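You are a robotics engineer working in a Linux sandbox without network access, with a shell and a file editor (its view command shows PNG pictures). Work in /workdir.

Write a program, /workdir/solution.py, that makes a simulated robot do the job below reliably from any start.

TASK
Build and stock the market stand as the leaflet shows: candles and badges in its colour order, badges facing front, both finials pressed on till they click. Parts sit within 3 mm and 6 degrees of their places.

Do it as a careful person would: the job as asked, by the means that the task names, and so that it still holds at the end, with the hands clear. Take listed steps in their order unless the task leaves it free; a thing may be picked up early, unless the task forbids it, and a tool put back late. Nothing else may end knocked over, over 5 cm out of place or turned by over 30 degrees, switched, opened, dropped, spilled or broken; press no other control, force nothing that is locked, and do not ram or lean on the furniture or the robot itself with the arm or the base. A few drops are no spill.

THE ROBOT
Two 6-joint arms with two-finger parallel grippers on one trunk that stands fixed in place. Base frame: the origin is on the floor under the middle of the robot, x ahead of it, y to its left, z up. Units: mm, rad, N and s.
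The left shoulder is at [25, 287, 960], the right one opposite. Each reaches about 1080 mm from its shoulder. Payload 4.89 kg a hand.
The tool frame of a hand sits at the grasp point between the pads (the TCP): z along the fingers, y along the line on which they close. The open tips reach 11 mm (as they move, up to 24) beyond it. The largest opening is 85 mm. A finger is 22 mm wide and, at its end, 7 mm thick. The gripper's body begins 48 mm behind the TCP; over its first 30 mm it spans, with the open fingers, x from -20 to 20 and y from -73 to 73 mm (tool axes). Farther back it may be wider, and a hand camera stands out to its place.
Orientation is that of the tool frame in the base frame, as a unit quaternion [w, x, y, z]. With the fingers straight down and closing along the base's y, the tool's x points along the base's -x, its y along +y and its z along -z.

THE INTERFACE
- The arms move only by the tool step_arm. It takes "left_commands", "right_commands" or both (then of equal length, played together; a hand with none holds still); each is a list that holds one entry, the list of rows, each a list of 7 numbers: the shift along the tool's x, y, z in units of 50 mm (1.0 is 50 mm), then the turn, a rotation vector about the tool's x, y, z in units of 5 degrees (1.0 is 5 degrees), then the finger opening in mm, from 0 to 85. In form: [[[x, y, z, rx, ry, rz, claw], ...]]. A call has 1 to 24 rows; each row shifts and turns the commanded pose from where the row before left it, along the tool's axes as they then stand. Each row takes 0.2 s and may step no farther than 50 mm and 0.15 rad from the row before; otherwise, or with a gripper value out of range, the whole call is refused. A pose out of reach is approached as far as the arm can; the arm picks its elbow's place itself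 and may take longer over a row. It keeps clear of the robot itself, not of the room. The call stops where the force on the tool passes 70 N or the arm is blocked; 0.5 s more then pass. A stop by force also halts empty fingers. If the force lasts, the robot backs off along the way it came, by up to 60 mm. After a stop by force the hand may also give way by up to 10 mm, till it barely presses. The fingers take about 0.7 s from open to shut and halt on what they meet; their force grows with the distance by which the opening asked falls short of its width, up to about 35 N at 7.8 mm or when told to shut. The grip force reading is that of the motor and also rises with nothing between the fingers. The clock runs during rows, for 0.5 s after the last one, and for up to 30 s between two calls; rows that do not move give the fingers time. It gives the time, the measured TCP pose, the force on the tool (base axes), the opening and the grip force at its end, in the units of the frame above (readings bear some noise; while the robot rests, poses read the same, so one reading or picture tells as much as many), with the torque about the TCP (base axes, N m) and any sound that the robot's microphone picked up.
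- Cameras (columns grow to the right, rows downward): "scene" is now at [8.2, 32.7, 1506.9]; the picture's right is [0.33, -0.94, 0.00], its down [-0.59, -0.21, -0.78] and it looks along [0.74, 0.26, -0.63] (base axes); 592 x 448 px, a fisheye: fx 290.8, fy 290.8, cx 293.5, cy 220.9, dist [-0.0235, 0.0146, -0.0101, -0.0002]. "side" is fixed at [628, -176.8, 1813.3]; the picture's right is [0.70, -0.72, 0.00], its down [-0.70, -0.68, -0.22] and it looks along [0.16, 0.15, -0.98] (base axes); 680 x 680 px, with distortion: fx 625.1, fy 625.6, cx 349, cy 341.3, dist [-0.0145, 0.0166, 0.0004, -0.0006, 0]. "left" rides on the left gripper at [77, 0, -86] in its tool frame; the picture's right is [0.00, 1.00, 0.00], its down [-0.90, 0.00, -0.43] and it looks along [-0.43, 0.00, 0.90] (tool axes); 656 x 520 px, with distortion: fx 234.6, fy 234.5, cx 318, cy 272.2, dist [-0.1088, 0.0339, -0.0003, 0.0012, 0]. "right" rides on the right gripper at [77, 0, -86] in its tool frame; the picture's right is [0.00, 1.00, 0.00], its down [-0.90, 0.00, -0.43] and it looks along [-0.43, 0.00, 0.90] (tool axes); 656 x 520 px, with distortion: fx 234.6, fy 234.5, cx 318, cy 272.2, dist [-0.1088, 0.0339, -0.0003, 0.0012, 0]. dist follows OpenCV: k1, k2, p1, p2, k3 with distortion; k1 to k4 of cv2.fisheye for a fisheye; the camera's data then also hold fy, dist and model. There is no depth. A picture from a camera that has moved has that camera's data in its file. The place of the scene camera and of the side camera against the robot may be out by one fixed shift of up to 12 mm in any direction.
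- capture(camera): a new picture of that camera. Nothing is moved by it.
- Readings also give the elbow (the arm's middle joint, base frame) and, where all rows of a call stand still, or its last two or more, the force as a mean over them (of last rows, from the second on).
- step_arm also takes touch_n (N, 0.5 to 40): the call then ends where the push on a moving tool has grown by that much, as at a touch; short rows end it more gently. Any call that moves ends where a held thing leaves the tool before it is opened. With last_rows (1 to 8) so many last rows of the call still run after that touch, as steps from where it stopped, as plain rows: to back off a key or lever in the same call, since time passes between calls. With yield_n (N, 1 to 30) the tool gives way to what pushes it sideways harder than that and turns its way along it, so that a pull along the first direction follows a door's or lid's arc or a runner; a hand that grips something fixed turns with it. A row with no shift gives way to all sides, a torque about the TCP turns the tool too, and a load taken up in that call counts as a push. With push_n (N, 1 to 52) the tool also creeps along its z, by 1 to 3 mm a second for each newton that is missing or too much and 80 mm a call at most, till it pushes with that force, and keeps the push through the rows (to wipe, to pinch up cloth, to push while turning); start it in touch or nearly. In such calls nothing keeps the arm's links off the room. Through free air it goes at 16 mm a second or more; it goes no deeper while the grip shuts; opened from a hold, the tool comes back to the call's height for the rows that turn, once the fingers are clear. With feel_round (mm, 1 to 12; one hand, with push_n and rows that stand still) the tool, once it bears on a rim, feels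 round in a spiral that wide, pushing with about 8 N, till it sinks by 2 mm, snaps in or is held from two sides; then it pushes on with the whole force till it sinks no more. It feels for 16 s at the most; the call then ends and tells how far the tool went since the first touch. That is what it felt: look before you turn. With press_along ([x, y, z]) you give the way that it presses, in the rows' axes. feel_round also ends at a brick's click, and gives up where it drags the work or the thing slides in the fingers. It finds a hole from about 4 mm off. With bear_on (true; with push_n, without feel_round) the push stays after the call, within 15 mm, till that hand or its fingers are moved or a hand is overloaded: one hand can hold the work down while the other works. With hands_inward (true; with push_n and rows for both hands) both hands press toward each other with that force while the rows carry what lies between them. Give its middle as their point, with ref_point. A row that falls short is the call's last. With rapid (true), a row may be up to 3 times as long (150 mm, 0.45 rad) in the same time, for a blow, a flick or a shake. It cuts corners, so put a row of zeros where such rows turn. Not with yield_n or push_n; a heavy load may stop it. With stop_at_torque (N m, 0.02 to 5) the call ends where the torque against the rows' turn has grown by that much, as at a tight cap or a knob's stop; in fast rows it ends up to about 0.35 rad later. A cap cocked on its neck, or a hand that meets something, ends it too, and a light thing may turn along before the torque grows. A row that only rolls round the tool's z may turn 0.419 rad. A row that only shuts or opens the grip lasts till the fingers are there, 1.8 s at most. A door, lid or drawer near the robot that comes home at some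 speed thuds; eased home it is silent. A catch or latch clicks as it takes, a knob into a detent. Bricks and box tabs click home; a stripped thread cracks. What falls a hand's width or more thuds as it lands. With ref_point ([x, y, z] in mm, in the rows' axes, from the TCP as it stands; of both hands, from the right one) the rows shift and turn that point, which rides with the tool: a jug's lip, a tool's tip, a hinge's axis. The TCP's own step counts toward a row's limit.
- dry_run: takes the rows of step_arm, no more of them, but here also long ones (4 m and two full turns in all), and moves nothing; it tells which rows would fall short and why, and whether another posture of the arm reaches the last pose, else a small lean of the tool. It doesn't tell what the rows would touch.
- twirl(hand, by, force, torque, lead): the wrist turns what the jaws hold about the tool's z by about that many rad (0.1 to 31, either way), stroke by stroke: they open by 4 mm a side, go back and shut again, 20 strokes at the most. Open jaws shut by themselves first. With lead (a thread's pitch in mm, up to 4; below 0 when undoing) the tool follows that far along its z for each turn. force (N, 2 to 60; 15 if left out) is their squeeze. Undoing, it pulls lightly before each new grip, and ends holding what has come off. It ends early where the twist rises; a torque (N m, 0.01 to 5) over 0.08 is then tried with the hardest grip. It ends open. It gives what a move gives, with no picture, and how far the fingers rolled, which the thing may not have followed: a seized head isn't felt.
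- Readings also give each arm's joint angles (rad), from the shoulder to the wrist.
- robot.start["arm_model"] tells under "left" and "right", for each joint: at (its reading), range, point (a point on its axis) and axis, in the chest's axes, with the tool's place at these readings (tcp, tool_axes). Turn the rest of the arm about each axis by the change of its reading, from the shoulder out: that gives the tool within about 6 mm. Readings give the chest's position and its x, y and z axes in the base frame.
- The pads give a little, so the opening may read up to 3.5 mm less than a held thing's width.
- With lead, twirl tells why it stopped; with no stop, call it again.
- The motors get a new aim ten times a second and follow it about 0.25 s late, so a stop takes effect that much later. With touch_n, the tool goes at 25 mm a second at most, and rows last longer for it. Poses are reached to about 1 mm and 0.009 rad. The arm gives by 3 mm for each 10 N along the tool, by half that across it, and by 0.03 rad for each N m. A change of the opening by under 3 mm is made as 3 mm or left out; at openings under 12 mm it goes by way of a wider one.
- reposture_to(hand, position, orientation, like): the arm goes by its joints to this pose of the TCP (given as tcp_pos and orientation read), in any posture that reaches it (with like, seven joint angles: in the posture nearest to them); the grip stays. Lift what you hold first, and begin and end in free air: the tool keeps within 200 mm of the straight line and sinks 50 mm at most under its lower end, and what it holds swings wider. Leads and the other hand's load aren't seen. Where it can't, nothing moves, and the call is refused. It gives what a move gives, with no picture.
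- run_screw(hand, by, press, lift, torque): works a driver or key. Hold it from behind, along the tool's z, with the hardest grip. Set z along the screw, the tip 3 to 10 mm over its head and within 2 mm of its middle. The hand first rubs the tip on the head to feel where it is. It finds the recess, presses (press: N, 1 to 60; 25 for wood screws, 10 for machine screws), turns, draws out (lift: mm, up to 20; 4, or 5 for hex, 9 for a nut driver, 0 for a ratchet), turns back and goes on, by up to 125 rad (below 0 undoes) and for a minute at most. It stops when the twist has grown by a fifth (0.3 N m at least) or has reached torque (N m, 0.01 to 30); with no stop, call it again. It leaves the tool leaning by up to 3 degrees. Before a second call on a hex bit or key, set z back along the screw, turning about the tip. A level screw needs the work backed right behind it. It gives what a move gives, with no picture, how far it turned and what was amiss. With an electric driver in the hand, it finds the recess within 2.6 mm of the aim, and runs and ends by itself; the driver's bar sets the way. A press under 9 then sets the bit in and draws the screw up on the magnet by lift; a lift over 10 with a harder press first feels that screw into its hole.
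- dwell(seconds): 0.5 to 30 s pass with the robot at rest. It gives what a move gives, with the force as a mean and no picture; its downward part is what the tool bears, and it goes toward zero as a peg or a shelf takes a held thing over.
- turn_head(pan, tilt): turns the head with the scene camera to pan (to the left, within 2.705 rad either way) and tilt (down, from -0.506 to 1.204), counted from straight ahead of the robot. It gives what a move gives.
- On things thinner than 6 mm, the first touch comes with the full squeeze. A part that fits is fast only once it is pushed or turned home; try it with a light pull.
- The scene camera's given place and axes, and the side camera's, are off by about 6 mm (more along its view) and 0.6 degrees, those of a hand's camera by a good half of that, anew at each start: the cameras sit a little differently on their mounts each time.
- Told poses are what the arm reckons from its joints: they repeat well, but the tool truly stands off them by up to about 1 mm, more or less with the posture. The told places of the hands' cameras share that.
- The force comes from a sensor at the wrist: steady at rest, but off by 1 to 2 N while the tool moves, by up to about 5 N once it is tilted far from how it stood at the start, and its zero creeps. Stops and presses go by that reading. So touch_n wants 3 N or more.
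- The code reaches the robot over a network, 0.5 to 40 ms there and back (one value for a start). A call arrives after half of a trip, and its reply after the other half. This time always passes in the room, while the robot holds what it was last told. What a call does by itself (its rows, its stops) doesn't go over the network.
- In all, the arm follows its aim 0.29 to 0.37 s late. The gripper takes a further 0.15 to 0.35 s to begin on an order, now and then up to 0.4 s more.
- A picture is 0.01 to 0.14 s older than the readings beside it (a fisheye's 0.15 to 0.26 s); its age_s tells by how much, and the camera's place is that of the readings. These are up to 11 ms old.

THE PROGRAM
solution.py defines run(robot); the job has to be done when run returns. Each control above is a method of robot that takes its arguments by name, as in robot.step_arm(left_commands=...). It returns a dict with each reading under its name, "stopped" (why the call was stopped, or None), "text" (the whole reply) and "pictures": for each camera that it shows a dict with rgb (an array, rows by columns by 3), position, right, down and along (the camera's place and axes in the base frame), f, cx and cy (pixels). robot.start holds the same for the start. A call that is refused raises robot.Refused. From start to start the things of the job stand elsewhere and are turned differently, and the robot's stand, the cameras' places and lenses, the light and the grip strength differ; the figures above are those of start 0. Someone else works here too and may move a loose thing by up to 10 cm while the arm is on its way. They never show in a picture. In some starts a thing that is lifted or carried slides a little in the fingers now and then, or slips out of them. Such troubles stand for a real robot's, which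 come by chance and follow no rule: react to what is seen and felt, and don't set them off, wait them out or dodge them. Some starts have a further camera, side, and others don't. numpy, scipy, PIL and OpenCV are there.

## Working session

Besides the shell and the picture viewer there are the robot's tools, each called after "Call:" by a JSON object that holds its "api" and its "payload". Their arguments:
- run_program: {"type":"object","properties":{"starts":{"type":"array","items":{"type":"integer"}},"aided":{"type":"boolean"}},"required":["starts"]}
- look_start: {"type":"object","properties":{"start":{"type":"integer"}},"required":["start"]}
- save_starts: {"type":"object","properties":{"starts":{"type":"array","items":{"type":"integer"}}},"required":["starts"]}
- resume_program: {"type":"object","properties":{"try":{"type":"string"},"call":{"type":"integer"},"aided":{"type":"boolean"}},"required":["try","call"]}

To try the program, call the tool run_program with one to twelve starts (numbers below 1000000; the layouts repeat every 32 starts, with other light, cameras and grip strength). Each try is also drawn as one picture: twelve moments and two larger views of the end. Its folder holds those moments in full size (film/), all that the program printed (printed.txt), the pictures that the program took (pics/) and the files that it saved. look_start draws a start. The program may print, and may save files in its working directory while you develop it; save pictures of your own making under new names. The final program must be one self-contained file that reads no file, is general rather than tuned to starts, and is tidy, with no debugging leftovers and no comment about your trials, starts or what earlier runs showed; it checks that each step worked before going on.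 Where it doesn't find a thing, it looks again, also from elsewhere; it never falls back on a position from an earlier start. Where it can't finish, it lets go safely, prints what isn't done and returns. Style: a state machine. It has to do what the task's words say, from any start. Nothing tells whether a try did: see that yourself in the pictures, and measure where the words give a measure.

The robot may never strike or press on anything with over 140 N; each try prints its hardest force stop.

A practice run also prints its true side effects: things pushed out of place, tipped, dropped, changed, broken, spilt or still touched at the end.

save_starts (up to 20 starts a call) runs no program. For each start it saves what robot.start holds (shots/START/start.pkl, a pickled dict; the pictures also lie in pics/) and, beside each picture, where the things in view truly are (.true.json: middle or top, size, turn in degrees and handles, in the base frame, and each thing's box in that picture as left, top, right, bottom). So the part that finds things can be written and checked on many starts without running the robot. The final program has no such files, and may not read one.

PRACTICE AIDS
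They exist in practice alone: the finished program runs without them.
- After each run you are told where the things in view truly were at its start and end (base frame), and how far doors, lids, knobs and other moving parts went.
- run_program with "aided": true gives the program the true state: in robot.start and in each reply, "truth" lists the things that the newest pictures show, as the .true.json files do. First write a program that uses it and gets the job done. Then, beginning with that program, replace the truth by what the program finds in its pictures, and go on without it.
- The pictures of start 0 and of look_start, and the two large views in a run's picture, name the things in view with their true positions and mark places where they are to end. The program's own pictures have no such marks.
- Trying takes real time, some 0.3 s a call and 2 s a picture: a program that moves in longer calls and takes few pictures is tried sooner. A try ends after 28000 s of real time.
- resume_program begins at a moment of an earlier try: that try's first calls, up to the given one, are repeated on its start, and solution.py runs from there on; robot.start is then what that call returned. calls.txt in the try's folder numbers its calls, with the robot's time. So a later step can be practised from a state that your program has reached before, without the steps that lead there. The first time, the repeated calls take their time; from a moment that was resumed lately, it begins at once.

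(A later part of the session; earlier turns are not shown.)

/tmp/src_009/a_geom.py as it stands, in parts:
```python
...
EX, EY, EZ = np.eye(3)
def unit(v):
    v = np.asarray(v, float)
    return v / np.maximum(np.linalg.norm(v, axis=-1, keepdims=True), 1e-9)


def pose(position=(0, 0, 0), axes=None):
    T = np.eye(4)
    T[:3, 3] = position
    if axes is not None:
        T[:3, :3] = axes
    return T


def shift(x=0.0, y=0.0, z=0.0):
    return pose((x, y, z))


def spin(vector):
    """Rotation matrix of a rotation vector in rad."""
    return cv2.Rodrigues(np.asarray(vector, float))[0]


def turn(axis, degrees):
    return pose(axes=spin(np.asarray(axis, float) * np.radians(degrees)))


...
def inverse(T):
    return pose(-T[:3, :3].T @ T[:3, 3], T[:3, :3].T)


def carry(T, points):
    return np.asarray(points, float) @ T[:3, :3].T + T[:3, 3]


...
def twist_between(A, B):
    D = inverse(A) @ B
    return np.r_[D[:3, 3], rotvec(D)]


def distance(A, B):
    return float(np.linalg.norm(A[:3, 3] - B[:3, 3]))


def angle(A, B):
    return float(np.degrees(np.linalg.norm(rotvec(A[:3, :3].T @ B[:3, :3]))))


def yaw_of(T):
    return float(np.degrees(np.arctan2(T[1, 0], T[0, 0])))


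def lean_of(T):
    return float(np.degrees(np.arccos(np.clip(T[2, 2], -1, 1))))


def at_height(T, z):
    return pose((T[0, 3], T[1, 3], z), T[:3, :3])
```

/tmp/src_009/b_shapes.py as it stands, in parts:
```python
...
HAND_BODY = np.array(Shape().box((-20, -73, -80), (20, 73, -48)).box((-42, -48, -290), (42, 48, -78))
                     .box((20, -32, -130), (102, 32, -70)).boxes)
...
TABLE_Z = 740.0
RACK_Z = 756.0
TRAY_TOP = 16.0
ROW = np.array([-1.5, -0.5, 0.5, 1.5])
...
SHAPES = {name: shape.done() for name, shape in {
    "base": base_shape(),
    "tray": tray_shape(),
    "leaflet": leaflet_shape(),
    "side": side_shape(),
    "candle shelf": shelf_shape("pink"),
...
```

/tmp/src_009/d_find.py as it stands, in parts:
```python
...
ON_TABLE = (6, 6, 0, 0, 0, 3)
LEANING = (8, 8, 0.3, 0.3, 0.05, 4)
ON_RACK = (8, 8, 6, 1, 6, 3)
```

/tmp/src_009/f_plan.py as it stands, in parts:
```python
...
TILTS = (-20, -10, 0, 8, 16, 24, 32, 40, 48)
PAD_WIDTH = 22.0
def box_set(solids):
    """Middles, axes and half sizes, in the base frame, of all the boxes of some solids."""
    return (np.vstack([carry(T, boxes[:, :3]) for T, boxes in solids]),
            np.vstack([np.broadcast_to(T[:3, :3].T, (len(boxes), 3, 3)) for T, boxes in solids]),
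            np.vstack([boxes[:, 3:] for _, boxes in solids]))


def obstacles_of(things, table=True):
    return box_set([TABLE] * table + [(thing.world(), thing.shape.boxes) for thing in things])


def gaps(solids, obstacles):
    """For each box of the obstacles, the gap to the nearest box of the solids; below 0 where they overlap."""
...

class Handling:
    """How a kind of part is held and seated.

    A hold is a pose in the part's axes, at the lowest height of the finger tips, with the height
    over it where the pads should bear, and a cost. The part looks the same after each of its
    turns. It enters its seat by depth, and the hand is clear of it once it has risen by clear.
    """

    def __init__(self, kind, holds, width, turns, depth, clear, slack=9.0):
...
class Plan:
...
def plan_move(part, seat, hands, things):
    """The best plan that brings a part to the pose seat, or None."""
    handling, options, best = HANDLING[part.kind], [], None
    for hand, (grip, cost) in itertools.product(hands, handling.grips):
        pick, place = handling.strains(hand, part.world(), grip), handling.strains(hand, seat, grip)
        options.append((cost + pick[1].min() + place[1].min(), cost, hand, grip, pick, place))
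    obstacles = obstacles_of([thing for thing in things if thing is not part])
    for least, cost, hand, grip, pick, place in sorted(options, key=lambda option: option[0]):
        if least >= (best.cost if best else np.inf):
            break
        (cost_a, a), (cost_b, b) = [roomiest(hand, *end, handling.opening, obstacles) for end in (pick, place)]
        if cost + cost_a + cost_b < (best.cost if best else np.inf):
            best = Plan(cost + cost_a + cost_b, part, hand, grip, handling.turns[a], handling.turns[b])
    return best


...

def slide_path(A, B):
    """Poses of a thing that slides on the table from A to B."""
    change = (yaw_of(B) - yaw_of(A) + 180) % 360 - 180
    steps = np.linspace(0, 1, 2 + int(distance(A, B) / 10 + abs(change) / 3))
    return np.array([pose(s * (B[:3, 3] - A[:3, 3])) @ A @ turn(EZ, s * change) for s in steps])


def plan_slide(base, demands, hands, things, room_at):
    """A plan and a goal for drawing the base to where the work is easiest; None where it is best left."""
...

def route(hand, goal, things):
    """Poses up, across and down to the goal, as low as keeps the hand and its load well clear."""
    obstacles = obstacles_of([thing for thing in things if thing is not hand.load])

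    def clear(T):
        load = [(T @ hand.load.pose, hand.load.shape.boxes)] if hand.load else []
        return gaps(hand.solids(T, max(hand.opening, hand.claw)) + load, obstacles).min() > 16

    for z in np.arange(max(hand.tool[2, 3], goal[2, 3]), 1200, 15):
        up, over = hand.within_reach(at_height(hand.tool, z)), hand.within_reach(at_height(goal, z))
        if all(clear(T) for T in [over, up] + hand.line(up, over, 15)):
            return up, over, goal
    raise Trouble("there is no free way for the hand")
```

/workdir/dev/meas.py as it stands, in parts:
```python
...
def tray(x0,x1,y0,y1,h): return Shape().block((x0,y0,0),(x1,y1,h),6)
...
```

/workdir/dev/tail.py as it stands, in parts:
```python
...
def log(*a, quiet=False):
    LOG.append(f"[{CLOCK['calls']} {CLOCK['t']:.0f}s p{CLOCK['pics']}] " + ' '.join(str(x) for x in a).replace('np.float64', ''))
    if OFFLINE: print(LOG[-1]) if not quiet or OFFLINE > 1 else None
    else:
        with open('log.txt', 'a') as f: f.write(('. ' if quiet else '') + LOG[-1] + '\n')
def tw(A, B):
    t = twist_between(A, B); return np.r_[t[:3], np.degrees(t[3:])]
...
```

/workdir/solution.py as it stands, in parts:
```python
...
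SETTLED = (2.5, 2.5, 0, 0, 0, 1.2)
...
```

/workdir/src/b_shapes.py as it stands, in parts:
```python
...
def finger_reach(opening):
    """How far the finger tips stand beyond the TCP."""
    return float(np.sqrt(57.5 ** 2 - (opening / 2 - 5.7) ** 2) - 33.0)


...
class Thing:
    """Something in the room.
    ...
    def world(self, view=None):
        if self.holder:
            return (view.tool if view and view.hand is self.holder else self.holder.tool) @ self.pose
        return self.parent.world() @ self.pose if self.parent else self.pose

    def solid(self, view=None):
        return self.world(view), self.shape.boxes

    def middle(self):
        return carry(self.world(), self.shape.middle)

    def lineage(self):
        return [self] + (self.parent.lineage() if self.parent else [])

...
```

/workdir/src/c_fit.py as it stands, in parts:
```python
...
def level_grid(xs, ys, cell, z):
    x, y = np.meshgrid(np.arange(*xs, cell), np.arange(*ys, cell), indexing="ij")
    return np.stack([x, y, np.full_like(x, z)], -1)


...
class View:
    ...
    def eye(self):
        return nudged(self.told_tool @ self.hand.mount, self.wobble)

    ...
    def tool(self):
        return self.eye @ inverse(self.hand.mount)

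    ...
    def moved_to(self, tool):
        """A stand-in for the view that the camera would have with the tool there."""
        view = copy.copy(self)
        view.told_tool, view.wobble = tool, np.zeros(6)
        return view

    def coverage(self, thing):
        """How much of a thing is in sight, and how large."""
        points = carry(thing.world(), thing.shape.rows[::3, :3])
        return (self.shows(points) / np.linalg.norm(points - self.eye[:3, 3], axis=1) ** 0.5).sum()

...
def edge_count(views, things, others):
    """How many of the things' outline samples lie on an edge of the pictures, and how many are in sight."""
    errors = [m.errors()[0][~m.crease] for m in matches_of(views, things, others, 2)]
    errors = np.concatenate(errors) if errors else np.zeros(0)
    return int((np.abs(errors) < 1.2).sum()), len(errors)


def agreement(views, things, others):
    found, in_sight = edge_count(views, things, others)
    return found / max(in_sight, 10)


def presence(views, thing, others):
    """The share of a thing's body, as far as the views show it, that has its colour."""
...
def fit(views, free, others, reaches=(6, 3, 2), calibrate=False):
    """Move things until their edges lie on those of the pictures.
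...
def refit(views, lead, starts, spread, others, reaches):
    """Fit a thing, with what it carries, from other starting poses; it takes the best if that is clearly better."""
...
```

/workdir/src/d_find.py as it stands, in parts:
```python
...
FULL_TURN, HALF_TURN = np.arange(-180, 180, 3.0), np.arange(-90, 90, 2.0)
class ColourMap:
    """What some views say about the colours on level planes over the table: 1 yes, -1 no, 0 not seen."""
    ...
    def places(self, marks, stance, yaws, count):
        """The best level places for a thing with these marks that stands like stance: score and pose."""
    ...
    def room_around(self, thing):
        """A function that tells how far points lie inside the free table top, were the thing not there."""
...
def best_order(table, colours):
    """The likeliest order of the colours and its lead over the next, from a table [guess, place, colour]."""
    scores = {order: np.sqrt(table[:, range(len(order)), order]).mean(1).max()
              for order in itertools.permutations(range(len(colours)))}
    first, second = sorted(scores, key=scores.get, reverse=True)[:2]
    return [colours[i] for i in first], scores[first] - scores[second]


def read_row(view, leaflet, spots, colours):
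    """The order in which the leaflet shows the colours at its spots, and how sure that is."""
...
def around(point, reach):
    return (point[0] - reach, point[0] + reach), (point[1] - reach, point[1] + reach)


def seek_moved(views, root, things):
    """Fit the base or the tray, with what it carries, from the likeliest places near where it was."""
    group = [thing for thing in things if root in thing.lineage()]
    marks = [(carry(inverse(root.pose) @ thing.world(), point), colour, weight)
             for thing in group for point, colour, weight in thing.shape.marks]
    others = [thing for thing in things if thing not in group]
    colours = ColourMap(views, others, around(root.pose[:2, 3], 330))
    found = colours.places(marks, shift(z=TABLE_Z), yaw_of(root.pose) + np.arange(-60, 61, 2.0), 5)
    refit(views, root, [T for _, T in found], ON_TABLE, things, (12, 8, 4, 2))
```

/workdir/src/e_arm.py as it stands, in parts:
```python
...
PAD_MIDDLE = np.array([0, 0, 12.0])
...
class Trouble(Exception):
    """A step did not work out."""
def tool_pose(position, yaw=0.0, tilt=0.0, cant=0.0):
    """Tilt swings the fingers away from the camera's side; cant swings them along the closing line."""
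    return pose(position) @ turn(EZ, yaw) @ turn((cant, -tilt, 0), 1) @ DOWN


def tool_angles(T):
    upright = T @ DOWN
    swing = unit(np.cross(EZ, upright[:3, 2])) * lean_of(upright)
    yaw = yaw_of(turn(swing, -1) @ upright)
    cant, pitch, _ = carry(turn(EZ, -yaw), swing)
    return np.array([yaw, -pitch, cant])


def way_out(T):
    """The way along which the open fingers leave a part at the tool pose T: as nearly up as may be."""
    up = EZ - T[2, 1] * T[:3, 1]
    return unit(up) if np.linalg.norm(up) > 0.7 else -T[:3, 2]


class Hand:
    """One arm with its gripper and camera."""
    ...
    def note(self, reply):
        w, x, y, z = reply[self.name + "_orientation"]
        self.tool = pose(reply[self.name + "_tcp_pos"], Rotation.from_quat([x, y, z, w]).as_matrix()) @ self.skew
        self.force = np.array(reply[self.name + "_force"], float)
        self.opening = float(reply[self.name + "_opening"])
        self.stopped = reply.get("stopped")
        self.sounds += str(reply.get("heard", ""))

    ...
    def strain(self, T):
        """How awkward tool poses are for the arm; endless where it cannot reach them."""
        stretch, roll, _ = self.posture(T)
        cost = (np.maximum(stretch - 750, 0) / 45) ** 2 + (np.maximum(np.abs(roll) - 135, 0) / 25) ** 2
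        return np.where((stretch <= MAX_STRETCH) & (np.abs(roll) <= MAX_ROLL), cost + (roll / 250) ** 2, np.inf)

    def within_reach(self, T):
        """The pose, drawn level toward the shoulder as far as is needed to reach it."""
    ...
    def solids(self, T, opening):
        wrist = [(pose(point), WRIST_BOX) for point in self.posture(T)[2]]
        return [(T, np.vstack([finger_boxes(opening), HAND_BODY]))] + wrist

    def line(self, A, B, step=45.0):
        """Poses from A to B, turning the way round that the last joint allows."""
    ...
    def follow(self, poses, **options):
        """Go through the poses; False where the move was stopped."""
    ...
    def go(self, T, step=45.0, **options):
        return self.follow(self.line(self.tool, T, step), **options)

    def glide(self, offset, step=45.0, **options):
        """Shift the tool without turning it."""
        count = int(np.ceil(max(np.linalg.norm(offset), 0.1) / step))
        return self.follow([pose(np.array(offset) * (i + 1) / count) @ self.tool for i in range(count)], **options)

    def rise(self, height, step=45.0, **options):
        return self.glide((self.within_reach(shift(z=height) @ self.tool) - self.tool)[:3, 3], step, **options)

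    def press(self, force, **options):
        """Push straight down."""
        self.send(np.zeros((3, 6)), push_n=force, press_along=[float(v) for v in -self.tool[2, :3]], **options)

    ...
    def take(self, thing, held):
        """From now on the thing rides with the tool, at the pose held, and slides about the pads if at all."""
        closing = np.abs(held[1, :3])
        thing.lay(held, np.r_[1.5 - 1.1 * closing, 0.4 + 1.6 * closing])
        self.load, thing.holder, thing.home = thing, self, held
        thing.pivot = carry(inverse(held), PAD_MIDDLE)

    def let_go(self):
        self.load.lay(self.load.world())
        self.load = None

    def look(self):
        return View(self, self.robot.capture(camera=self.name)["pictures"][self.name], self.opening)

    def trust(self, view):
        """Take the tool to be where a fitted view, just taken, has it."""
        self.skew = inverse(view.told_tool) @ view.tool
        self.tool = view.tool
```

```bash
cd /workdir && python - <<'E'
def sub(f,a,b):
    s=open(f).read(); assert s.count(a)==1,(f,a,s.count(a)); open(f,'w').write(s.replace(a,b))
sub('src/e_arm.py','self.sounds += str(reply.get("heard", ""))','self.sounds += reply.get("heard") or ""')
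sub('src/d_find.py','def seek_moved(','''def track(views, root, things):
    """Bring a thing and what it carries up to date; the share of their edges that the views bear out."""
    group = [thing for thing in things if root in thing.lineage()]
    fit(views, {thing: thing.play for thing in group}, things, (5, 3, 2))
    if agreement(views, group, things) < 0.75:
        refit(views, root, [root.pose], 3 * np.array(root.play), things, (16, 10, 6, 3, 2))
    return agreement(views, group, things)


def track_load(view, part, things):
    """Bring the pose of a part in the fingers up to date, also where it has slid there."""
    fit([view], {part: part.play}, things, (5, 3, 2))
    if agreement([view], [part], things) < 0.8:
        down = unit(-view.tool[2, :3] * (1, 0, 1))
        starts = [pose(PAD_MIDDLE + slid * down) @ turn(EY, swung) @ pose(-PAD_MIDDLE) @ part.home
                  for slid in (0, -5, 5, -10, 10) for swung in (0, -7, 7, -15, 15)]
        refit([view], part, starts, 2 * part.play, things, (8, 4, 2))


def seek_moved(''')
s=open('src/f_plan.py').read()
i=s.index('class Handling:'); j=s.index('def slide_path(')
s=s[:i]+'''class Grip:
    """The tool's pose in a part's axes, the width between the pads, and what speaks against it."""

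    def __init__(self, T, width, cost, slack):
        self.pose, self.width, self.opening, self.cost = T, width, width + slack, cost

    def squared(self, held):
        """A part's pose in the tool once the pads have squared and centred it."""
        swing = pose(axes=spin(np.cross(held[:3, :3] @ self.pose[:3, 1], EY)))
        square = pose(PAD_MIDDLE) @ swing @ pose(-PAD_MIDDLE) @ held
        return shift(y=-(square @ self.pose)[1, 3]) @ square


class Handling:
    """How a kind of part is held and seated.

    A hold is a pose in the part's axes, at the lowest height of the finger tips, with the height
    over it where the pads should bear, and a cost. The part looks the same after each of its
    turns. It enters its seat by depth, and the hand is clear of it once it has risen by clear.
    """

    def __init__(self, kind, holds, width, turns, depth, clear, slack=9.0):
        self.kind, self.depth, self.clear = kind, depth, clear
        self.turns = np.array([turn(EZ, 360.0 * i / turns) for i in range(turns)])
        self.grips, body = [], box_set([(np.eye(4), SHAPES[kind].boxes)])
        for (hold, bearing, cost), tilt, flip in itertools.product(holds, TILTS, (0, 180) if turns == 1 else (0,)):
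            T = hold @ turn(EZ, flip) @ self.over_hold(width, bearing, tilt)
            if gaps([(T, HAND_BODY)], body).min() > 3:
                self.grips.append(Grip(T, width, cost + ((tilt - 8) / (24 if tilt > 8 else 18)) ** 2, slack))

    @staticmethod
    def over_hold(width, bearing, tilt):
        """The tool's pose over a hold, with the pads' lowest corner level with it and their middle over it."""
        t, tip = np.radians(max(abs(tilt), 0.01)), finger_reach(width)
        behind = bearing * np.tan(t)
        ahead = min(bearing / np.tan(t), PAD_WIDTH / np.cos(t) - behind)
        along = (behind - ahead) / 2 - tip * np.sin(t) + PAD_WIDTH / 2 * np.cos(t)
        return tool_pose((np.sign(tilt) * along, 0, tip * np.cos(t) + PAD_WIDTH / 2 * np.sin(t)), 0, tilt)

    def strains(self, hand, T, grip):
        """The tool's poses for a grip on each turn of a part at T, and their strain there and on the way up."""
        tools = T @ self.turns @ grip
        return tools, np.maximum(hand.strain(tools), hand.strain(shift(z=self.clear) @ tools))


def holds_along(floor, bearing):
    return [(shift(x, 0, floor), bearing, (x / 45) ** 2) for x in (0, -25, 25, -50, 50, -75, 75)]


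HANDLING = {handling.kind: handling for handling in (
    Handling("base", [(shift(x, 0, 15.5) @ turn(EZ, 90), 2.5, 0) for x in (-140, 140)], 20, 1, 0, 25, slack=3.0),
    Handling("side", [(shift(10, 0, 42), 15, 0), (shift(30, 0, 56), 15, 0.8), (shift(-24, 0, 22), 15, 1.2)],
             9, 1, 12, 66),
    Handling("candle shelf", holds_along(1.5, 6), 54, 2, 16, 35),
    Handling("badge shelf", holds_along(1.5, 6), 54, 2, 16, 35),
    Handling("badge", [(shift(0, -2, 21), 9, 0)], 6, 1, 9, 45),
    Handling("candle", [(shift(z=55), 12, 0)], 22, 24, 48, 60),
    Handling("post", [(shift(z=60), 13, 0), (shift(z=68), 9, 0.5)], 14, 24, 11, 72),
    Handling("sign", holds_along(14, 11), 16, 2, 46, 58),
    Handling("finial", [(shift(z=2.5), 5.5, 0)], 20, 24, 9, 30),
)}


def crowding(hand, tool, opening, obstacles):
    """A cost for what stands near the hand at a pose; endless where it would touch."""
    gap = gaps(hand.solids(tool, opening), obstacles)
    return ((np.maximum(8 - gap, 0) / 5) ** 2).sum() if gap.min() > 0.5 else np.inf


def roomiest(hand, tools, costs, opening, obstacles):
    """The cost and the index of the best of some tool poses, with their crowding counted in."""
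    best = (np.inf, 0)
    for i in np.argsort(costs):
        if costs[i] >= best[0]:
            break
        best = min(best, (costs[i] + crowding(hand, tools[i], opening, obstacles), i))
    return best


class Plan:
    """Which hand takes a part with which grip, and with which of its turns it takes and seats it."""

    def __init__(self, cost, part, hand, grip, pick_turn=np.eye(4), seat_turn=np.eye(4)):
        self.cost, self.part, self.hand, self.grip = cost, part, hand, grip
        self.pick_turn, self.seat_turn, self.clear = pick_turn, seat_turn, HANDLING[part.kind].clear


def plan_move(part, start, seat, grips, hands, things):
    """The best plan that brings a part from the pose start to the pose seat with one of the grips, or None."""
    handling, options, best = HANDLING[part.kind], [], None
    poses = np.array([grip.pose for grip in grips])[:, None]
    for hand in hands:
        ends = [handling.strains(hand, T, poses) for T in (start, seat)]
        least = np.array([grip.cost for grip in grips]) + sum(strains.min(1) for _, strains in ends)
        options += [(least[i], hand, grips[i], [(tools[i], strains[i]) for tools, strains in ends])
                    for i in np.nonzero(np.isfinite(least))[0]]
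    obstacles = obstacles_of([thing for thing in things if thing is not part])
    for least, hand, grip, ends in sorted(options, key=lambda option: option[0]):
        if least >= (best.cost if best else np.inf):
            break
        (cost_a, a), (cost_b, b) = [roomiest(hand, *end, grip.opening, obstacles) for end in ends]
        if grip.cost + cost_a + cost_b < (best.cost if best else np.inf):
            best = Plan(grip.cost + cost_a + cost_b, part, hand, grip, handling.turns[a], handling.turns[b])
    return best


def plan_press(part, hands, things):
    """The hand and the pose with which the shut fingers rest on top of a part."""
    boxes = part.shape.boxes
    top = max(boxes[:, :3] + boxes[:, 3:] * EZ, key=lambda point: point[2])
    yaws, tilts = np.array(list(itertools.product(range(-180, 180, 15), range(0, 40, 5)))).T
    tools = np.array([tool_pose(carry(part.world(), top), yaw, tilt) @ shift(z=-finger_reach(0))
                      for yaw, tilt in zip(yaws, tilts)])
    obstacles = obstacles_of([thing for thing in things if thing is not part])
    options = [(*roomiest(hand, tools, hand.strain(shift(z=12) @ tools) + (tilts / 6) ** 2, 0, obstacles), hand)
               for hand in hands]
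    cost, i, hand = min(options, key=lambda option: option[0])
    if cost == np.inf:
        raise Trouble("no hand reaches the top of the part")
    return hand, tools[i]


def effort(bases, demands, hands, things):
    """For each of some poses of the base, what it costs to bring the demanded parts to their places on it."""
    total = np.zeros(len(bases))
    for part, place in demands:
        handling, least = HANDLING[part.kind], np.full(len(bases), 8.0)
        obstacles = obstacles_of([thing for thing in things if thing is not part])
        for hand, grip in itertools.product(hands, handling.grips):
            pick = roomiest(hand, *handling.strains(hand, part.world(), grip.pose), grip.opening, obstacles)[0]
            if np.isfinite(pick):
                seat = handling.strains(hand, (bases @ place)[:, None], grip.pose)[1].min(1)
                least = np.minimum(least, grip.cost + pick + seat)
        total += least + least ** 2 / 3
    return total


'''+s[j:]
s=s.replace('''        for hand, (grip, cost) in itertools.product(hands, handling.grips):
            cost += costs[i] + squeeze + handling.strains(hand, path[:, None], grip)[1].max()
            if cost < least:
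                cost += max(crowding(hand, T @ grip, handling.opening, obstacles) for T in path[::2])
''','''        for hand, grip in itertools.product(hands, handling.grips):
            cost = grip.cost + costs[i] + squeeze + handling.strains(hand, path[:, None], grip.pose)[1].max()
            if cost < least:
                cost += max(crowding(hand, T @ grip.pose, grip.opening, obstacles) for T in path[::2])
''')
s=s.replace("[(thing.world(), thing.shape.boxes) for thing in things])","[thing.solid() for thing in things])")
s=s.rstrip('\n')+'''


def top_of(things):
    return max(carry(thing.world(), thing.shape.corners)[:, 2].max() for thing in things)


def likeliest_spot(misses):
    """Where to try a part next, as an offset from where its seat seems to be, after it missed at these."""
    spots = level_grid((-4, 4.1), (-4, 4.1), 0.25, 0.0)[..., :2]
    far = (spots ** 2).sum(-1)
    belief = np.exp(-far / 1.3) + 0.08 * np.exp(-far / 6.0)
    for miss in misses:
        belief *= 1 - 0.9 * np.exp(-(((spots - miss) ** 2).sum(-1) / 0.5) ** 2)
    return spots.reshape(-1, 2)[cv2.GaussianBlur(belief, (0, 0), 2.0).argmax()]


'''
open('src/f_plan.py','w').write(s)
E
cat > src/g_job.py <<'E'
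# ---------------------------------------------------------------------------
# The job
# ---------------------------------------------------------------------------

BADGE_COLOURS = ("orange", "green", "blue", "purple")
CANDLE_COLOURS = ("red", "yellow", "green", "purple")
BADGE_SPOTS = [(-101 + 12 * i, 58.5 - i, 0) for i in ROW]       # on the leaflet, in the picture of the finished stand
CANDLE_SPOTS = [(103.6 + 26.9 * i, 31, 0) for i in ROW]         # and in the one from above

# Poses to look over the table from: position, yaw and tilt.
TOURS = {
    "right": [((860, -290, 1000), 0, 0), ((880, -240, 980), 0, 20), ((900, -20, 950), 0, 45),
              ((870, 10, 1000), 0, 20), ((790, 10, 1000), 0, 0)],
    "left": [((800, 320, 1000), 0, 0), ((900, 320, 980), 0, 10)],
}
DETOURS = [(0, 0, 0), (-20, 40, 20), (20, -40, 10), (-50, 0, 40)]       # shifts of the tours for further looks
LOOK_HEIGHT = 920.0

MAX_SLIDES, MAX_HOPS, MAX_MISHAPS = 5, 16, 8


class Step:
    """A place on the base or the tray, the part that belongs there, and the steps whose parts carry it."""

    def __init__(self, kind, colour, root, place, supports=()):
        self.kind, self.colour, self.root, self.place, self.supports = kind, colour, root, place, supports
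        self.depth = HANDLING[kind].depth
        self.part, self.clicked, self.presses = None, False, 0

    def __str__(self):
        return f"{self.colour} {self.kind}"

    def carrier(self):
        if not self.supports:
            return self.root
        return self.supports[0].part if len(self.supports) == 1 else self.supports[0].part.parent

    def seat(self):
        """Where the part has to go, as its supports really stand."""
        if not self.supports:
            return self.root.world() @ self.place
        x, y, z = self.place[:3, 3]
        first, last = self.supports[0], self.supports[-1]
        xs = (x - 50, x + 50) if first is last else (first.place[0, 3], last.place[0, 3])
        left, right = [carry(support.part.world() @ inverse(support.place), (at, y, z + self.depth))
                       for support, at in zip((first, last), xs)]
        yaw = np.degrees(np.arctan2(*(right - left)[1::-1]))
        return at_height(pose((left + right) / 2), TABLE_Z + z) @ turn(EZ, yaw)


def leaflet_steps(base, badges, candles):
    sides = [Step("side", "brown", base, shift(x, 0, 8) @ turn(EZ, 90)) for x in (-125, 125)]
    lower = Step("candle shelf", "pink", base, shift(0, -30, 56), sides)
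    upper = Step("badge shelf", "teal", base, shift(0, 30, 92), sides)
    posts = [Step("post", "amber", base, shift(x, 30, 93), [upper]) for x in (-100, 100)]
    sign = Step("sign", "cream", base, shift(0, 30, 174), posts)
    return (sides + [lower, upper]
            + [Step("badge", colour, base, shift(44 * i, 30, 95), [upper]) for colour, i in zip(badges, ROW)]
            + [Step("candle", colour, base, shift(54 * i, -30, 20), [lower]) for colour, i in zip(candles, ROW)]
            + posts + [sign] + [Step("finial", "red", base, shift(x, 30, 211), [sign]) for x in (-100, 100)])


class Job:
    """The state machine. Each state is a method that returns the next one; a Trouble leads to recover."""

    def __init__(self, robot):
        self.refused = robot.Refused
        self.hands = [Hand(robot, "left"), Hand(robot, "right")]
        self.left, self.right = self.hands
        self.things, self.parts, self.steps, self.views = [], [], [], []
        self.hand = self.base = self.tray = self.leaflet = self.room_at = None
        self.step = self.plan = self.goal = None
        self.slides = self.mishaps = 0

    def run(self):
        state = self.survey
        while state:
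            try:
                log("state", state.__name__, quiet=True)  #dev
                state = state()
            except (Trouble, self.refused) as trouble:
                print(f"{self.step or 'at the start'}: {trouble}")
                log("TROUBLE", state.__name__, trouble)  #dev
                state = None if state == self.give_up else self.recover

    # ----- moving -----

    def use(self, hand):
        """Park the other arm, so that this one has the table to itself."""
        if hand is not self.hand:
            self.park(self.right if hand is self.left else self.left)
            self.hand = hand

    def park(self, hand):
        self.travel(hand, tool_pose((470, 460 * hand.sign, 1050)))

    def travel(self, hand, goal):
        for T in route(hand, goal, self.things):
            if (distance(T, hand.tool) > 1.5 or angle(T, hand.tool) > 1) and not hand.go(T, 32 if hand.load else 45):
                raise Trouble(f"the {hand.name} arm was stopped: {hand.stopped}")

    def withdraw(self):
        """Open the fingers and draw them off the part."""
        hand = self.hand
        hand.grip(self.plan.grip.opening)
        goal = hand.within_reach(pose(way_out(hand.tool) * (self.plan.clear + 10)) @ hand.tool)
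        hand.glide((goal - hand.tool)[:3, 3], 15)

    def draw_out(self, height):
        """Raise the held part gently out of what it sits in. Where that comes along, set it back: False."""
        hand, start, rest = self.hand, self.hand.tool, self.hand.force
        for aside in (1, -2, 2, -1):
            free = hand.rise(start[2, 3] + height - hand.tool[2, 3], 3.5, touch_n=3.5)
            log("draw", round(hand.tool[2, 3] - start[2, 3], 1), hand.force - rest, quiet=free)  #dev
            if hand.force[2] < rest[2] - 3:
                break
            if free:
                return True
            hand.glide(0.7 * aside * hand.tool[:3, 1])
        hand.glide((start - hand.tool)[:3, 3], 3.0, touch_n=10)
        return False

    # ----- looking -----

    def look_from(self, hand, T):
        self.use(hand)
        self.travel(hand, hand.within_reach(T))
        return hand.look()

    def tour(self, hand):
        detour = pose(DETOURS[self.mishaps % len(DETOURS)])
        return [self.look_from(hand, detour @ tool_pose(*stop)) for stop in TOURS[hand.name]]

    def circle(self, hand, thing, yaws, height):
        """Views of a thing, from this height or as little more as is safe, with the hand turned by each of the yaws."""
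        views, sample = [], next(view for view in self.views if view.hand is hand)
        obstacles = obstacles_of([other for other in self.things if other is not hand.load])
        for yaw in yaws:
            for z in np.arange(height, 1130, 30):
                over = at_height(pose(thing.middle()), z) @ turn(EZ, yaw)
                tools = [hand.within_reach(over @ tool_pose((x, y, 0), 0, tilt))
                         for x in (-40, 0, 40) for y in (-50, 0, 50) for tilt in (0, 20)]
                tools = [T for T in tools if hand.strain(T) < np.inf and is_clear(hand, T, obstacles)]
                if tools:
                    views.append(self.look_from(hand, max(tools, key=lambda T: sample.moved_to(T).coverage(thing))))
                    break
        return views

    def find(self, kind, colour, views, z, yaws, spread, play=SETTLED):
        (score, T), = ColourMap(views).places(SHAPES[kind].marks, shift(z=z), yaws, 1)
        thing = Thing(kind, colour, T, play)
        fit(views, {thing: spread}, self.things, (12, 8, 4, 2))
        log("find", kind, round(score, 2), thing.pose[:3, 3], round(yaw_of(thing.pose), 1), round(lean_of(thing.pose), 1), round(agreement(views, [thing], self.things), 2))  #dev
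        if score < 0.4:
            raise Trouble(f"the {kind} is not to be seen")
        self.things.append(thing)
        return thing

    def find_again(self, root):
        """Look at the base or the tray from above, and find it also where it has been moved."""
        before = root.pose  #dev
        views = self.circle(self.hand, root, (0,), 980 + 25 * (self.mishaps % 3))
        if track(views, root, self.things) < 0.8:
            views += self.circle(self.hand, root, (-45, 45), 1020)
            seek_moved(views, root, self.things)
            if track(views, root, self.things) < 0.5:
                raise Trouble(f"the {root.kind} is not to be seen")
        log("again", root.kind, root.pose[:3, 3], round(yaw_of(root.pose), 1), tw(before, root.pose), len(views), round(agreement(views, [root], self.things), 2))  #dev

    def fill_tray(self, views):
        def add(kind, colour, T):
            part = Thing(kind, colour, T)
            part.seat(self.tray.pose @ T, self.tray)
            self.parts.append(part)
            self.things.append(part)
            return part

        for x in (35, 90):
            add("side", "brown", shift(x, 70, 4) @ turn(EZ, 90))
        for x in (-90, -30):
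            add("post", "amber", shift(x, 115, 5))
        for kind, y, colours in (("badge", -120, BADGE_COLOURS), ("candle", -55, CANDLE_COLOURS)):
            row = [add(kind, None, shift(58 * i, y, 4)) for i in ROW]
            table = [[presence(views, Thing(kind, colour, part.world()), []) for colour in colours] for part in row]
            order, lead = best_order(np.array([table]), colours)
            log(kind, order, round(lead, 2))  #dev
            if lead < 0.1:
                raise Trouble(f"the {kind}s in the tray cannot be told apart")
            for part, colour in zip(row, order):
                part.colour = colour
        on_tray = ColourMap(views, self.things, around(self.tray.pose[:2, 3], 130))
        for score, T in on_tray.places(SHAPES["finial"].marks, shift(z=TABLE_Z + TRAY_TOP), [0], 2):
            log("finial", round(score, 2), (inverse(self.tray.pose) @ T)[:3, 3])  #dev
            finial = add("finial", "red", inverse(self.tray.pose) @ T)
            finial.home, finial.play = None, (3, 3, 0.2, 0.05, 0.05, 0.05)

    def spot(self):
        """Look at the part that is to be taken, and bring its pose up to date."""
        part, view = self.plan.part, self.hand.look()
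        before = part.world()  #dev
        agreed = track([view], part.lineage()[-1], self.things)
        log("spot", tw(before, part.world()), round(agreed, 2), edge_count([view], [part], self.things), round(presence([view], part, self.things), 2), quiet=agreed > 0.7 and distance(before, part.world()) < 2.5)  #dev
        if agreed < 0.5 or presence([view], part, self.things) < 0.3:
            raise Trouble(f"the {part.kind} is not where it was")
        self.hand.trust(view)

    def sight(self):
        """Look at the held part and at its seat, and bring both up to date."""
        hand, root, view = self.hand, self.step.root, self.hand.look()
        before = hand.load.pose, root.pose  #dev
        track_load(view, hand.load, self.things)
        agreed = track([view], root, self.things)
        log("sight part", tw(before[0], hand.load.pose), edge_count([view], [hand.load], self.things), "root", tw(before[1], root.pose)[[0, 1, 5]], round(agreed, 2))  #dev
        if agreed < 0.5:
            raise Trouble(f"the {root.kind} is not where it was")
        hand.trust(view)
        return view

    # ----- states: getting ready -----

    def survey(self):
        """Find the base, the tray and the leaflet, and learn how the right hand's camera sits."""
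        self.things, self.parts = [], []
        for hand in self.hands:
            hand.claw, hand.mount = 20.0, hand.told_mount
        self.views = views = self.tour(self.right)
        self.base = self.find("base", "wood", views, TABLE_Z, FULL_TURN, ON_TABLE)
        self.tray = self.find("tray", "wood", views, TABLE_Z, FULL_TURN, ON_TABLE)
        self.leaflet = self.find("leaflet", "cream", views[1:3], TABLE_Z, np.arange(-150, -30, 3.0), LEANING)
        views += self.circle(self.right, self.base, (-60, 75), 950)
        self.calibrate([self.base, self.tray])
        self.fill_tray(views)
        return self.survey_rack

    def calibrate(self, things):
        fit(self.views, dict.fromkeys(things, ON_TABLE), self.things, (10, 6, 3, 2, 2), calibrate=True)
        counts = [edge_count([view], [thing], self.things) for view in self.views for thing in things]
        log("calibrate", self.base.pose[:3, 3], round(yaw_of(self.base.pose), 2), [round(a / b, 2) for a, b in counts if b > 200])  #dev
        if any(found < 0.35 * in_sight for found, in_sight in counts if in_sight > 200):
            raise Trouble("the pictures do not agree with each other")

    def survey_rack(self):
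        """Learn how the left hand's camera sits, and find the shelves and the sign."""
        views = self.tour(self.left)
        self.views = self.views + views
        views += self.circle(self.left, self.base, (0, -75, 60), 950)
        self.views += views[len(TOURS["left"]):]
        self.calibrate([self.base])
        for kind, colour in (("candle shelf", "pink"), ("badge shelf", "teal"), ("sign", "cream")):
            self.parts.append(self.find(kind, colour, views, RACK_Z, HALF_TURN, ON_RACK, (2, 2, 1.5, 1, 1.5, 1)))
        self.room_at = ColourMap(self.views, self.things).room_around(self.base)
        return self.read_leaflet

    def read_leaflet(self):
        (badges, sure_a), (candles, sure_b) = [
            max((read_row(view, self.leaflet, spots, colours) for view in self.views), key=lambda found: found[1])
            for spots, colours in ((BADGE_SPOTS, BADGE_COLOURS), (CANDLE_SPOTS, CANDLE_COLOURS))]
        log("leads", round(sure_a, 2), round(sure_b, 2), badges, candles)  #dev
        if min(sure_a, sure_b) < 0.1:
            raise Trouble("the colours on the leaflet are not clear")
        print(f"The leaflet shows the badges {', '.join(badges)} and the candles {', '.join(candles)}.")
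        self.steps, self.mishaps = leaflet_steps(self.base, badges, candles), 0
        return self.make_room

    def parts_for(self, step):
        return [part for part in self.parts
                if (part.kind, part.colour) == (step.kind, step.colour) and self.base not in part.lineage()]

    def make_room(self):
        """Draw the bare base to where the arms reach all its places, if they do so badly where it lies."""
        demands = [(self.parts_for(step)[0], step.place) for step in self.steps
                   if step.kind in ("side", "badge", "finial") and abs(step.place[0, 3]) > 50]
        found = self.slides < MAX_SLIDES and plan_slide(self.base, demands, self.hands, self.things, self.room_at)
        if not found:
            return self.choose
        self.plan, self.goal = found
        log("slide to", self.goal[:3, 3], round(yaw_of(self.goal)), self.plan.hand.name, round(self.plan.cost, 1))  #dev
        return self.approach

    def slide(self):
        hand, base = self.hand, self.base
        grip = inverse(base.pose) @ hand.tool
        hand.follow([T @ grip for T in slide_path(base.pose, self.goal)[1:]])
        log("slid", hand.stopped, hand.force, hand.opening, twist_between(self.goal @ grip, hand.tool)[:3])  #dev
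        drawn = hand.tool @ inverse(grip)
        base.pose = shift(*drawn[:2, 3], TABLE_Z) @ turn(EZ, yaw_of(drawn))
        self.slides += 1
        self.withdraw()
        self.find_again(base)
        return self.make_room

    # ----- states: taking a part -----

    def choose(self):
        self.step = next((step for step in self.steps if not step.part), None)
        self.plan = None
        if not self.step:
            return self.inspect
        plans = [plan_move(part, part.world(), self.step.seat(), HANDLING[part.kind].grips, self.hands, self.things)
                 for part in self.parts_for(self.step)]
        if not any(plans):
            raise Trouble("no grip reaches both the part and its place")
        self.plan = min(filter(None, plans), key=lambda plan: plan.cost)
        log("==", str(self.step), self.plan.hand.name, tool_angles(self.plan.grip.pose).round(), round(self.plan.cost, 1))  #dev
        return self.approach

    def grip_pose(self, short=0.0):
        """The tool's pose for the grip, or that far short of it. A part in a seat is taken as the seat has it."""
        part = self.plan.part
        T = (part.world() if part.home is None else part.parent.world() @ part.home) @ self.plan.pick_turn
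        return pose(way_out(T @ self.plan.grip.pose) * short) @ T @ self.plan.grip.pose

    def approach(self):
        hand, over = self.plan.hand, self.grip_pose(self.plan.clear)
        self.use(hand)
        hand.claw = self.plan.grip.opening
        self.travel(hand, hand.within_reach(at_height(over, max(LOOK_HEIGHT, over[2, 3]))))
        self.spot()
        return self.descend

    def descend(self):
        hand = self.hand
        if not (hand.go(self.grip_pose(self.plan.clear), 25) and hand.go(self.grip_pose(6), touch_n=6)):
            raise Trouble("the fingers met something")
        self.spot()
        hand.go(self.grip_pose(3), touch_n=4)
        hand.glide((self.grip_pose() - hand.tool)[:3, 3], 2.0, touch_n=4)
        log("at grip", twist_between(self.grip_pose(), hand.tool)[:3], hand.stopped, hand.force, quiet=not hand.stopped)  #dev
        return self.grasp

    def grasp(self):
        hand, plan = self.hand, self.plan
        held, before = inverse(hand.tool) @ plan.part.world() @ plan.pick_turn, hand.force
        hand.grip(0.0)
        log("grasp", hand.opening, hand.force - before, twist_between(inverse(plan.grip.pose), held)[:3])  #dev
        if not -4 < hand.opening - plan.grip.width < 2:
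            raise Trouble("the fingers did not close on the part")
        if plan.part is self.base:
            return self.slide
        hand.take(plan.part, plan.grip.squared(held))
        return self.lift

    def lift(self):
        if not self.draw_out(18):
            self.hand.let_go()
            raise Trouble("the part does not come free")
        return self.bring

    # ----- states: seating it -----

    def seated_tool(self, height):
        """The tool's pose with the held part this high over its seat."""
        return shift(z=height) @ self.step.seat() @ self.plan.seat_turn @ inverse(self.plan.part.pose)

    def offset(self):
        """The held part's position in the axes of its seat."""
        return (inverse(self.step.seat()) @ self.plan.part.world())[:3, 3]

    def bring(self):
        """Carry the part over all that stands on the base, and see that the base is still there."""
        hand, step = self.hand, self.step
        low = step.depth + 9
        high = top_of([thing for thing in self.things if step.root in thing.lineage()]) + 10 - step.seat()[2, 3]
        if high > low + 12:
            self.travel(hand, hand.within_reach(self.seated_tool(high)))
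            self.sight()
            self.travel(hand, self.seated_tool(low + 8))
            if not hand.go(self.seated_tool(low), touch_n=6):
                raise Trouble("the part met something")
        else:
            self.travel(hand, self.seated_tool(low))
        self.sight()
        return self.insert

    def hover(self, aside, height):
        """Shift the held part to this place over its seat."""
        for _ in range(2):
            miss = (self.step.seat() @ pose((*aside, height)) - self.plan.part.world())[:3, 3]
            if np.hypot(*miss[:2]) > 0.45 or abs(miss[2]) > 1.5:
                self.hand.glide(miss)

    def sink(self, force):
        """Lower the held part till it bears with the force, slowly at first and at last; its height then."""
        start, drop, poses = self.offset()[2], 0.0, []
        while start - drop > -5:
            drop += 4.0 if drop > 14 and start - drop > 9 else 1.5
            poses.append(shift(z=-drop) @ self.hand.tool)
        if poses:
            self.hand.follow(poses, touch_n=force)
        log("sink", force, self.offset(), "TOUCH" if self.hand.stopped else "", self.hand.force)  #dev
        return self.offset()[2]

    def gauge(self):
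        """With the part on the rim of its seat its height is known, which makes a look at it sharper."""
        part, view = self.plan.part, self.sight()
        error = self.offset()[2] - self.step.depth
        if abs(error) < 4:
            part.home = part.pose = inverse(self.hand.tool) @ shift(z=-error) @ part.world()
            fit([view], {part: part.play * (1, 1, 0.05, 1, 1, 1)}, self.things, (5, 3, 2))
            part.home = part.pose
        log("gauge", round(error, 1), self.offset(), edge_count([view], [part], self.things))  #dev

    def insert(self):
        """Lower the part; wherever it lands short of its seat, hop round till it goes on."""
        ledge, misses = self.step.depth, []
        self.hand.sounds = ""
        for hop in range(MAX_HOPS):
            aside = likeliest_spot(misses)
            if hop % 4 == 0:
                self.hand.go(pose(self.step.seat()[:3, :2] @ aside) @ self.seated_tool(ledge + 3.5))
            self.hover(aside, ledge + 2.5)
            height = self.sink(9)
            if height < 4:
                return self.settle
            if height < ledge - 4:
                ledge, misses = height, []
            misses.append(self.offset()[:2])
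            if hop % 5 == 0:
                self.gauge()
                misses = [miss + self.offset()[:2] - misses[-1] for miss in misses]
        raise Trouble("the part does not go in")

    def settle(self):
        """Push the part home, and see that it is there before letting go."""
        if self.offset()[2] > 1.5 or self.step.kind == "finial" and "snap" not in self.hand.sounds:
            self.sink(16)
        self.step.clicked = "snap" in self.hand.sounds
        self.sight()
        aimed = self.step.seat() @ self.plan.seat_turn
        log("settle", tw(aimed, self.plan.part.world()))  #dev
        if distance(aimed, self.plan.part.world()) > 6 and not self.step.clicked:
            raise Trouble("the part is not in its seat")
        return self.release

    def release(self):
        part, step = self.plan.part, self.step
        self.hand.let_go()
        part.seat(step.seat(), step.carrier())
        step.part = part
        self.withdraw()
        return self.verify

    def verify(self):
        """See that the part sits in its place; press it down where it stands proud or has to click."""
        step, part, view = self.step, self.step.part, self.hand.look()
        track([view], step.root, self.things)
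        if agreement([view], [part], self.things) < 0.6:
            starts = [part.pose @ shift(z=height) for height in np.arange(0, step.depth + 1, 4)]
            refit([view], part, starts, ANYHOW, self.things, (8, 4, 2))
        off, lean = (inverse(step.seat()) @ part.world())[:3, 3], lean_of(part.world())
        log("verify", tw(step.seat(), part.world()), edge_count([view], [part], self.things), round(presence([view], part, self.things), 2))  #dev
        if presence([view], part, self.things) < 0.3 or np.hypot(*off[:2]) > 8 or lean > 12:
            part.lay(part.world())
            step.part = None
            raise Trouble("the part did not stay in its seat")
        if (off[2] > 2.5 or step.kind == "finial" and not step.clicked) and step.presses < 2:
            return self.press_down
        part.seat(step.seat(), step.carrier())
        self.mishaps = 0
        return self.choose

    def press_down(self):
        """Press on top of the part with the shut fingers."""
        step = self.step
        step.presses += 1
        hand, T = plan_press(step.part, self.hands, self.things)
        self.use(hand)
        hand.claw, hand.sounds = 0.0, ""
        self.travel(hand, shift(z=12) @ T)
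        view = hand.look()
        track([view], step.root, self.things)
        hand.trust(view)
        T = plan_press(step.part, [hand], self.things)[1]
        hand.go(shift(z=5) @ T)
        hand.rise(-12, 1.5, touch_n=4)
        log("on top", hand.name, tool_angles(T), twist_between(T, hand.tool)[:3], hand.force)  #dev
        for force in (28, 40, 52) if step.kind == "finial" else (8,):
            if "snap" not in hand.sounds:
                hand.press(force)
                log("press", force, twist_between(T, hand.tool)[:3], hand.force)  #dev
        step.clicked |= "snap" in hand.sounds
        hand.rise(30, 10)
        hand.grip(30.0)
        return self.verify

    # ----- states: putting things right, and ending -----

    def recover(self):
        """Draw the hand clear, look where things are now, and go on from there."""
        hand, plan = self.hand, self.plan
        self.mishaps += 1
        if self.mishaps > MAX_MISHAPS:
            return self.give_up
        if not self.steps:
            return self.survey
        if hand.load:
            sunk = self.step.depth + 9 - self.offset()[2]
            if sunk > 2 and np.hypot(*self.offset()[:2]) < 10 and not self.draw_out(sunk):
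                return self.release
        elif plan and hand is plan.hand and distance(hand.tool, self.grip_pose()) < plan.clear:
            self.withdraw()
        self.find_again(self.base)
        if hand.load:
            return self.bring
        if not self.step:
            return self.choose if self.steps[0].part else self.make_room
        return self.verify if self.step.part else self.search

    def search(self):
        self.hand.claw = 40.0
        self.find_again(self.tray)
        part = self.plan.part
        views = self.circle(self.hand, part, (0,), 1000) + self.circle(self.hand, part, (-80, 0, 80), 930)
        log("search", part.world()[:3, 3], [round(presence([view], part, self.things), 2) for view in views])  #dev
        return None

    def inspect(self):
        return self.finish

    def finish(self):
        for hand in self.hands:
            self.park(hand)
        print("The stand is built and stocked.")

    def give_up(self):
        print("Not done:", ", ".join(str(step) for step in self.steps if not step.part) or "everything")


def run(robot):
    Job(robot).run()
E
python - <<'E'
f='/workdir/src/f_plan.py'; s=open(f).read()
i=s.index('def route('); j=s.index('def top_of(')
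s=s[:i]+'''def is_clear(hand, T, obstacles):
    """Whether the hand and its load keep well clear of the obstacles with the tool at T."""
    load = [(T @ hand.load.pose, hand.load.shape.boxes)] if hand.load else []
    return gaps(hand.solids(T, max(hand.opening, hand.claw)) + load, obstacles).min() > 16


def route(hand, goal, things):
    """Poses up, across and down to the goal, as low as keeps the hand and its load well clear."""
    obstacles = obstacles_of([thing for thing in things if thing is not hand.load])
    for z in np.arange(max(hand.tool[2, 3], goal[2, 3]), 1200, 15):
        up, over = hand.within_reach(at_height(hand.tool, z)), hand.within_reach(at_height(goal, z))
        if all(is_clear(hand, T, obstacles) for T in [over, up] + hand.line(up, over, 15)):
            return up, over, goal
    raise Trouble("there is no free way for the hand")


'''+s[j:]
open(f,'w').write(s)
E
./build.sh && python /tmp/fake.py 2>&1 | tail -40
```

```text
Traceback (most recent call last):
  File "/tmp/fake.py", line 22, in <module>
    J=Job(Fake()); J.run()
  File "src", line 1276, in __init__
AttributeError: 'Fake' object has no attribute 'Refused'
```

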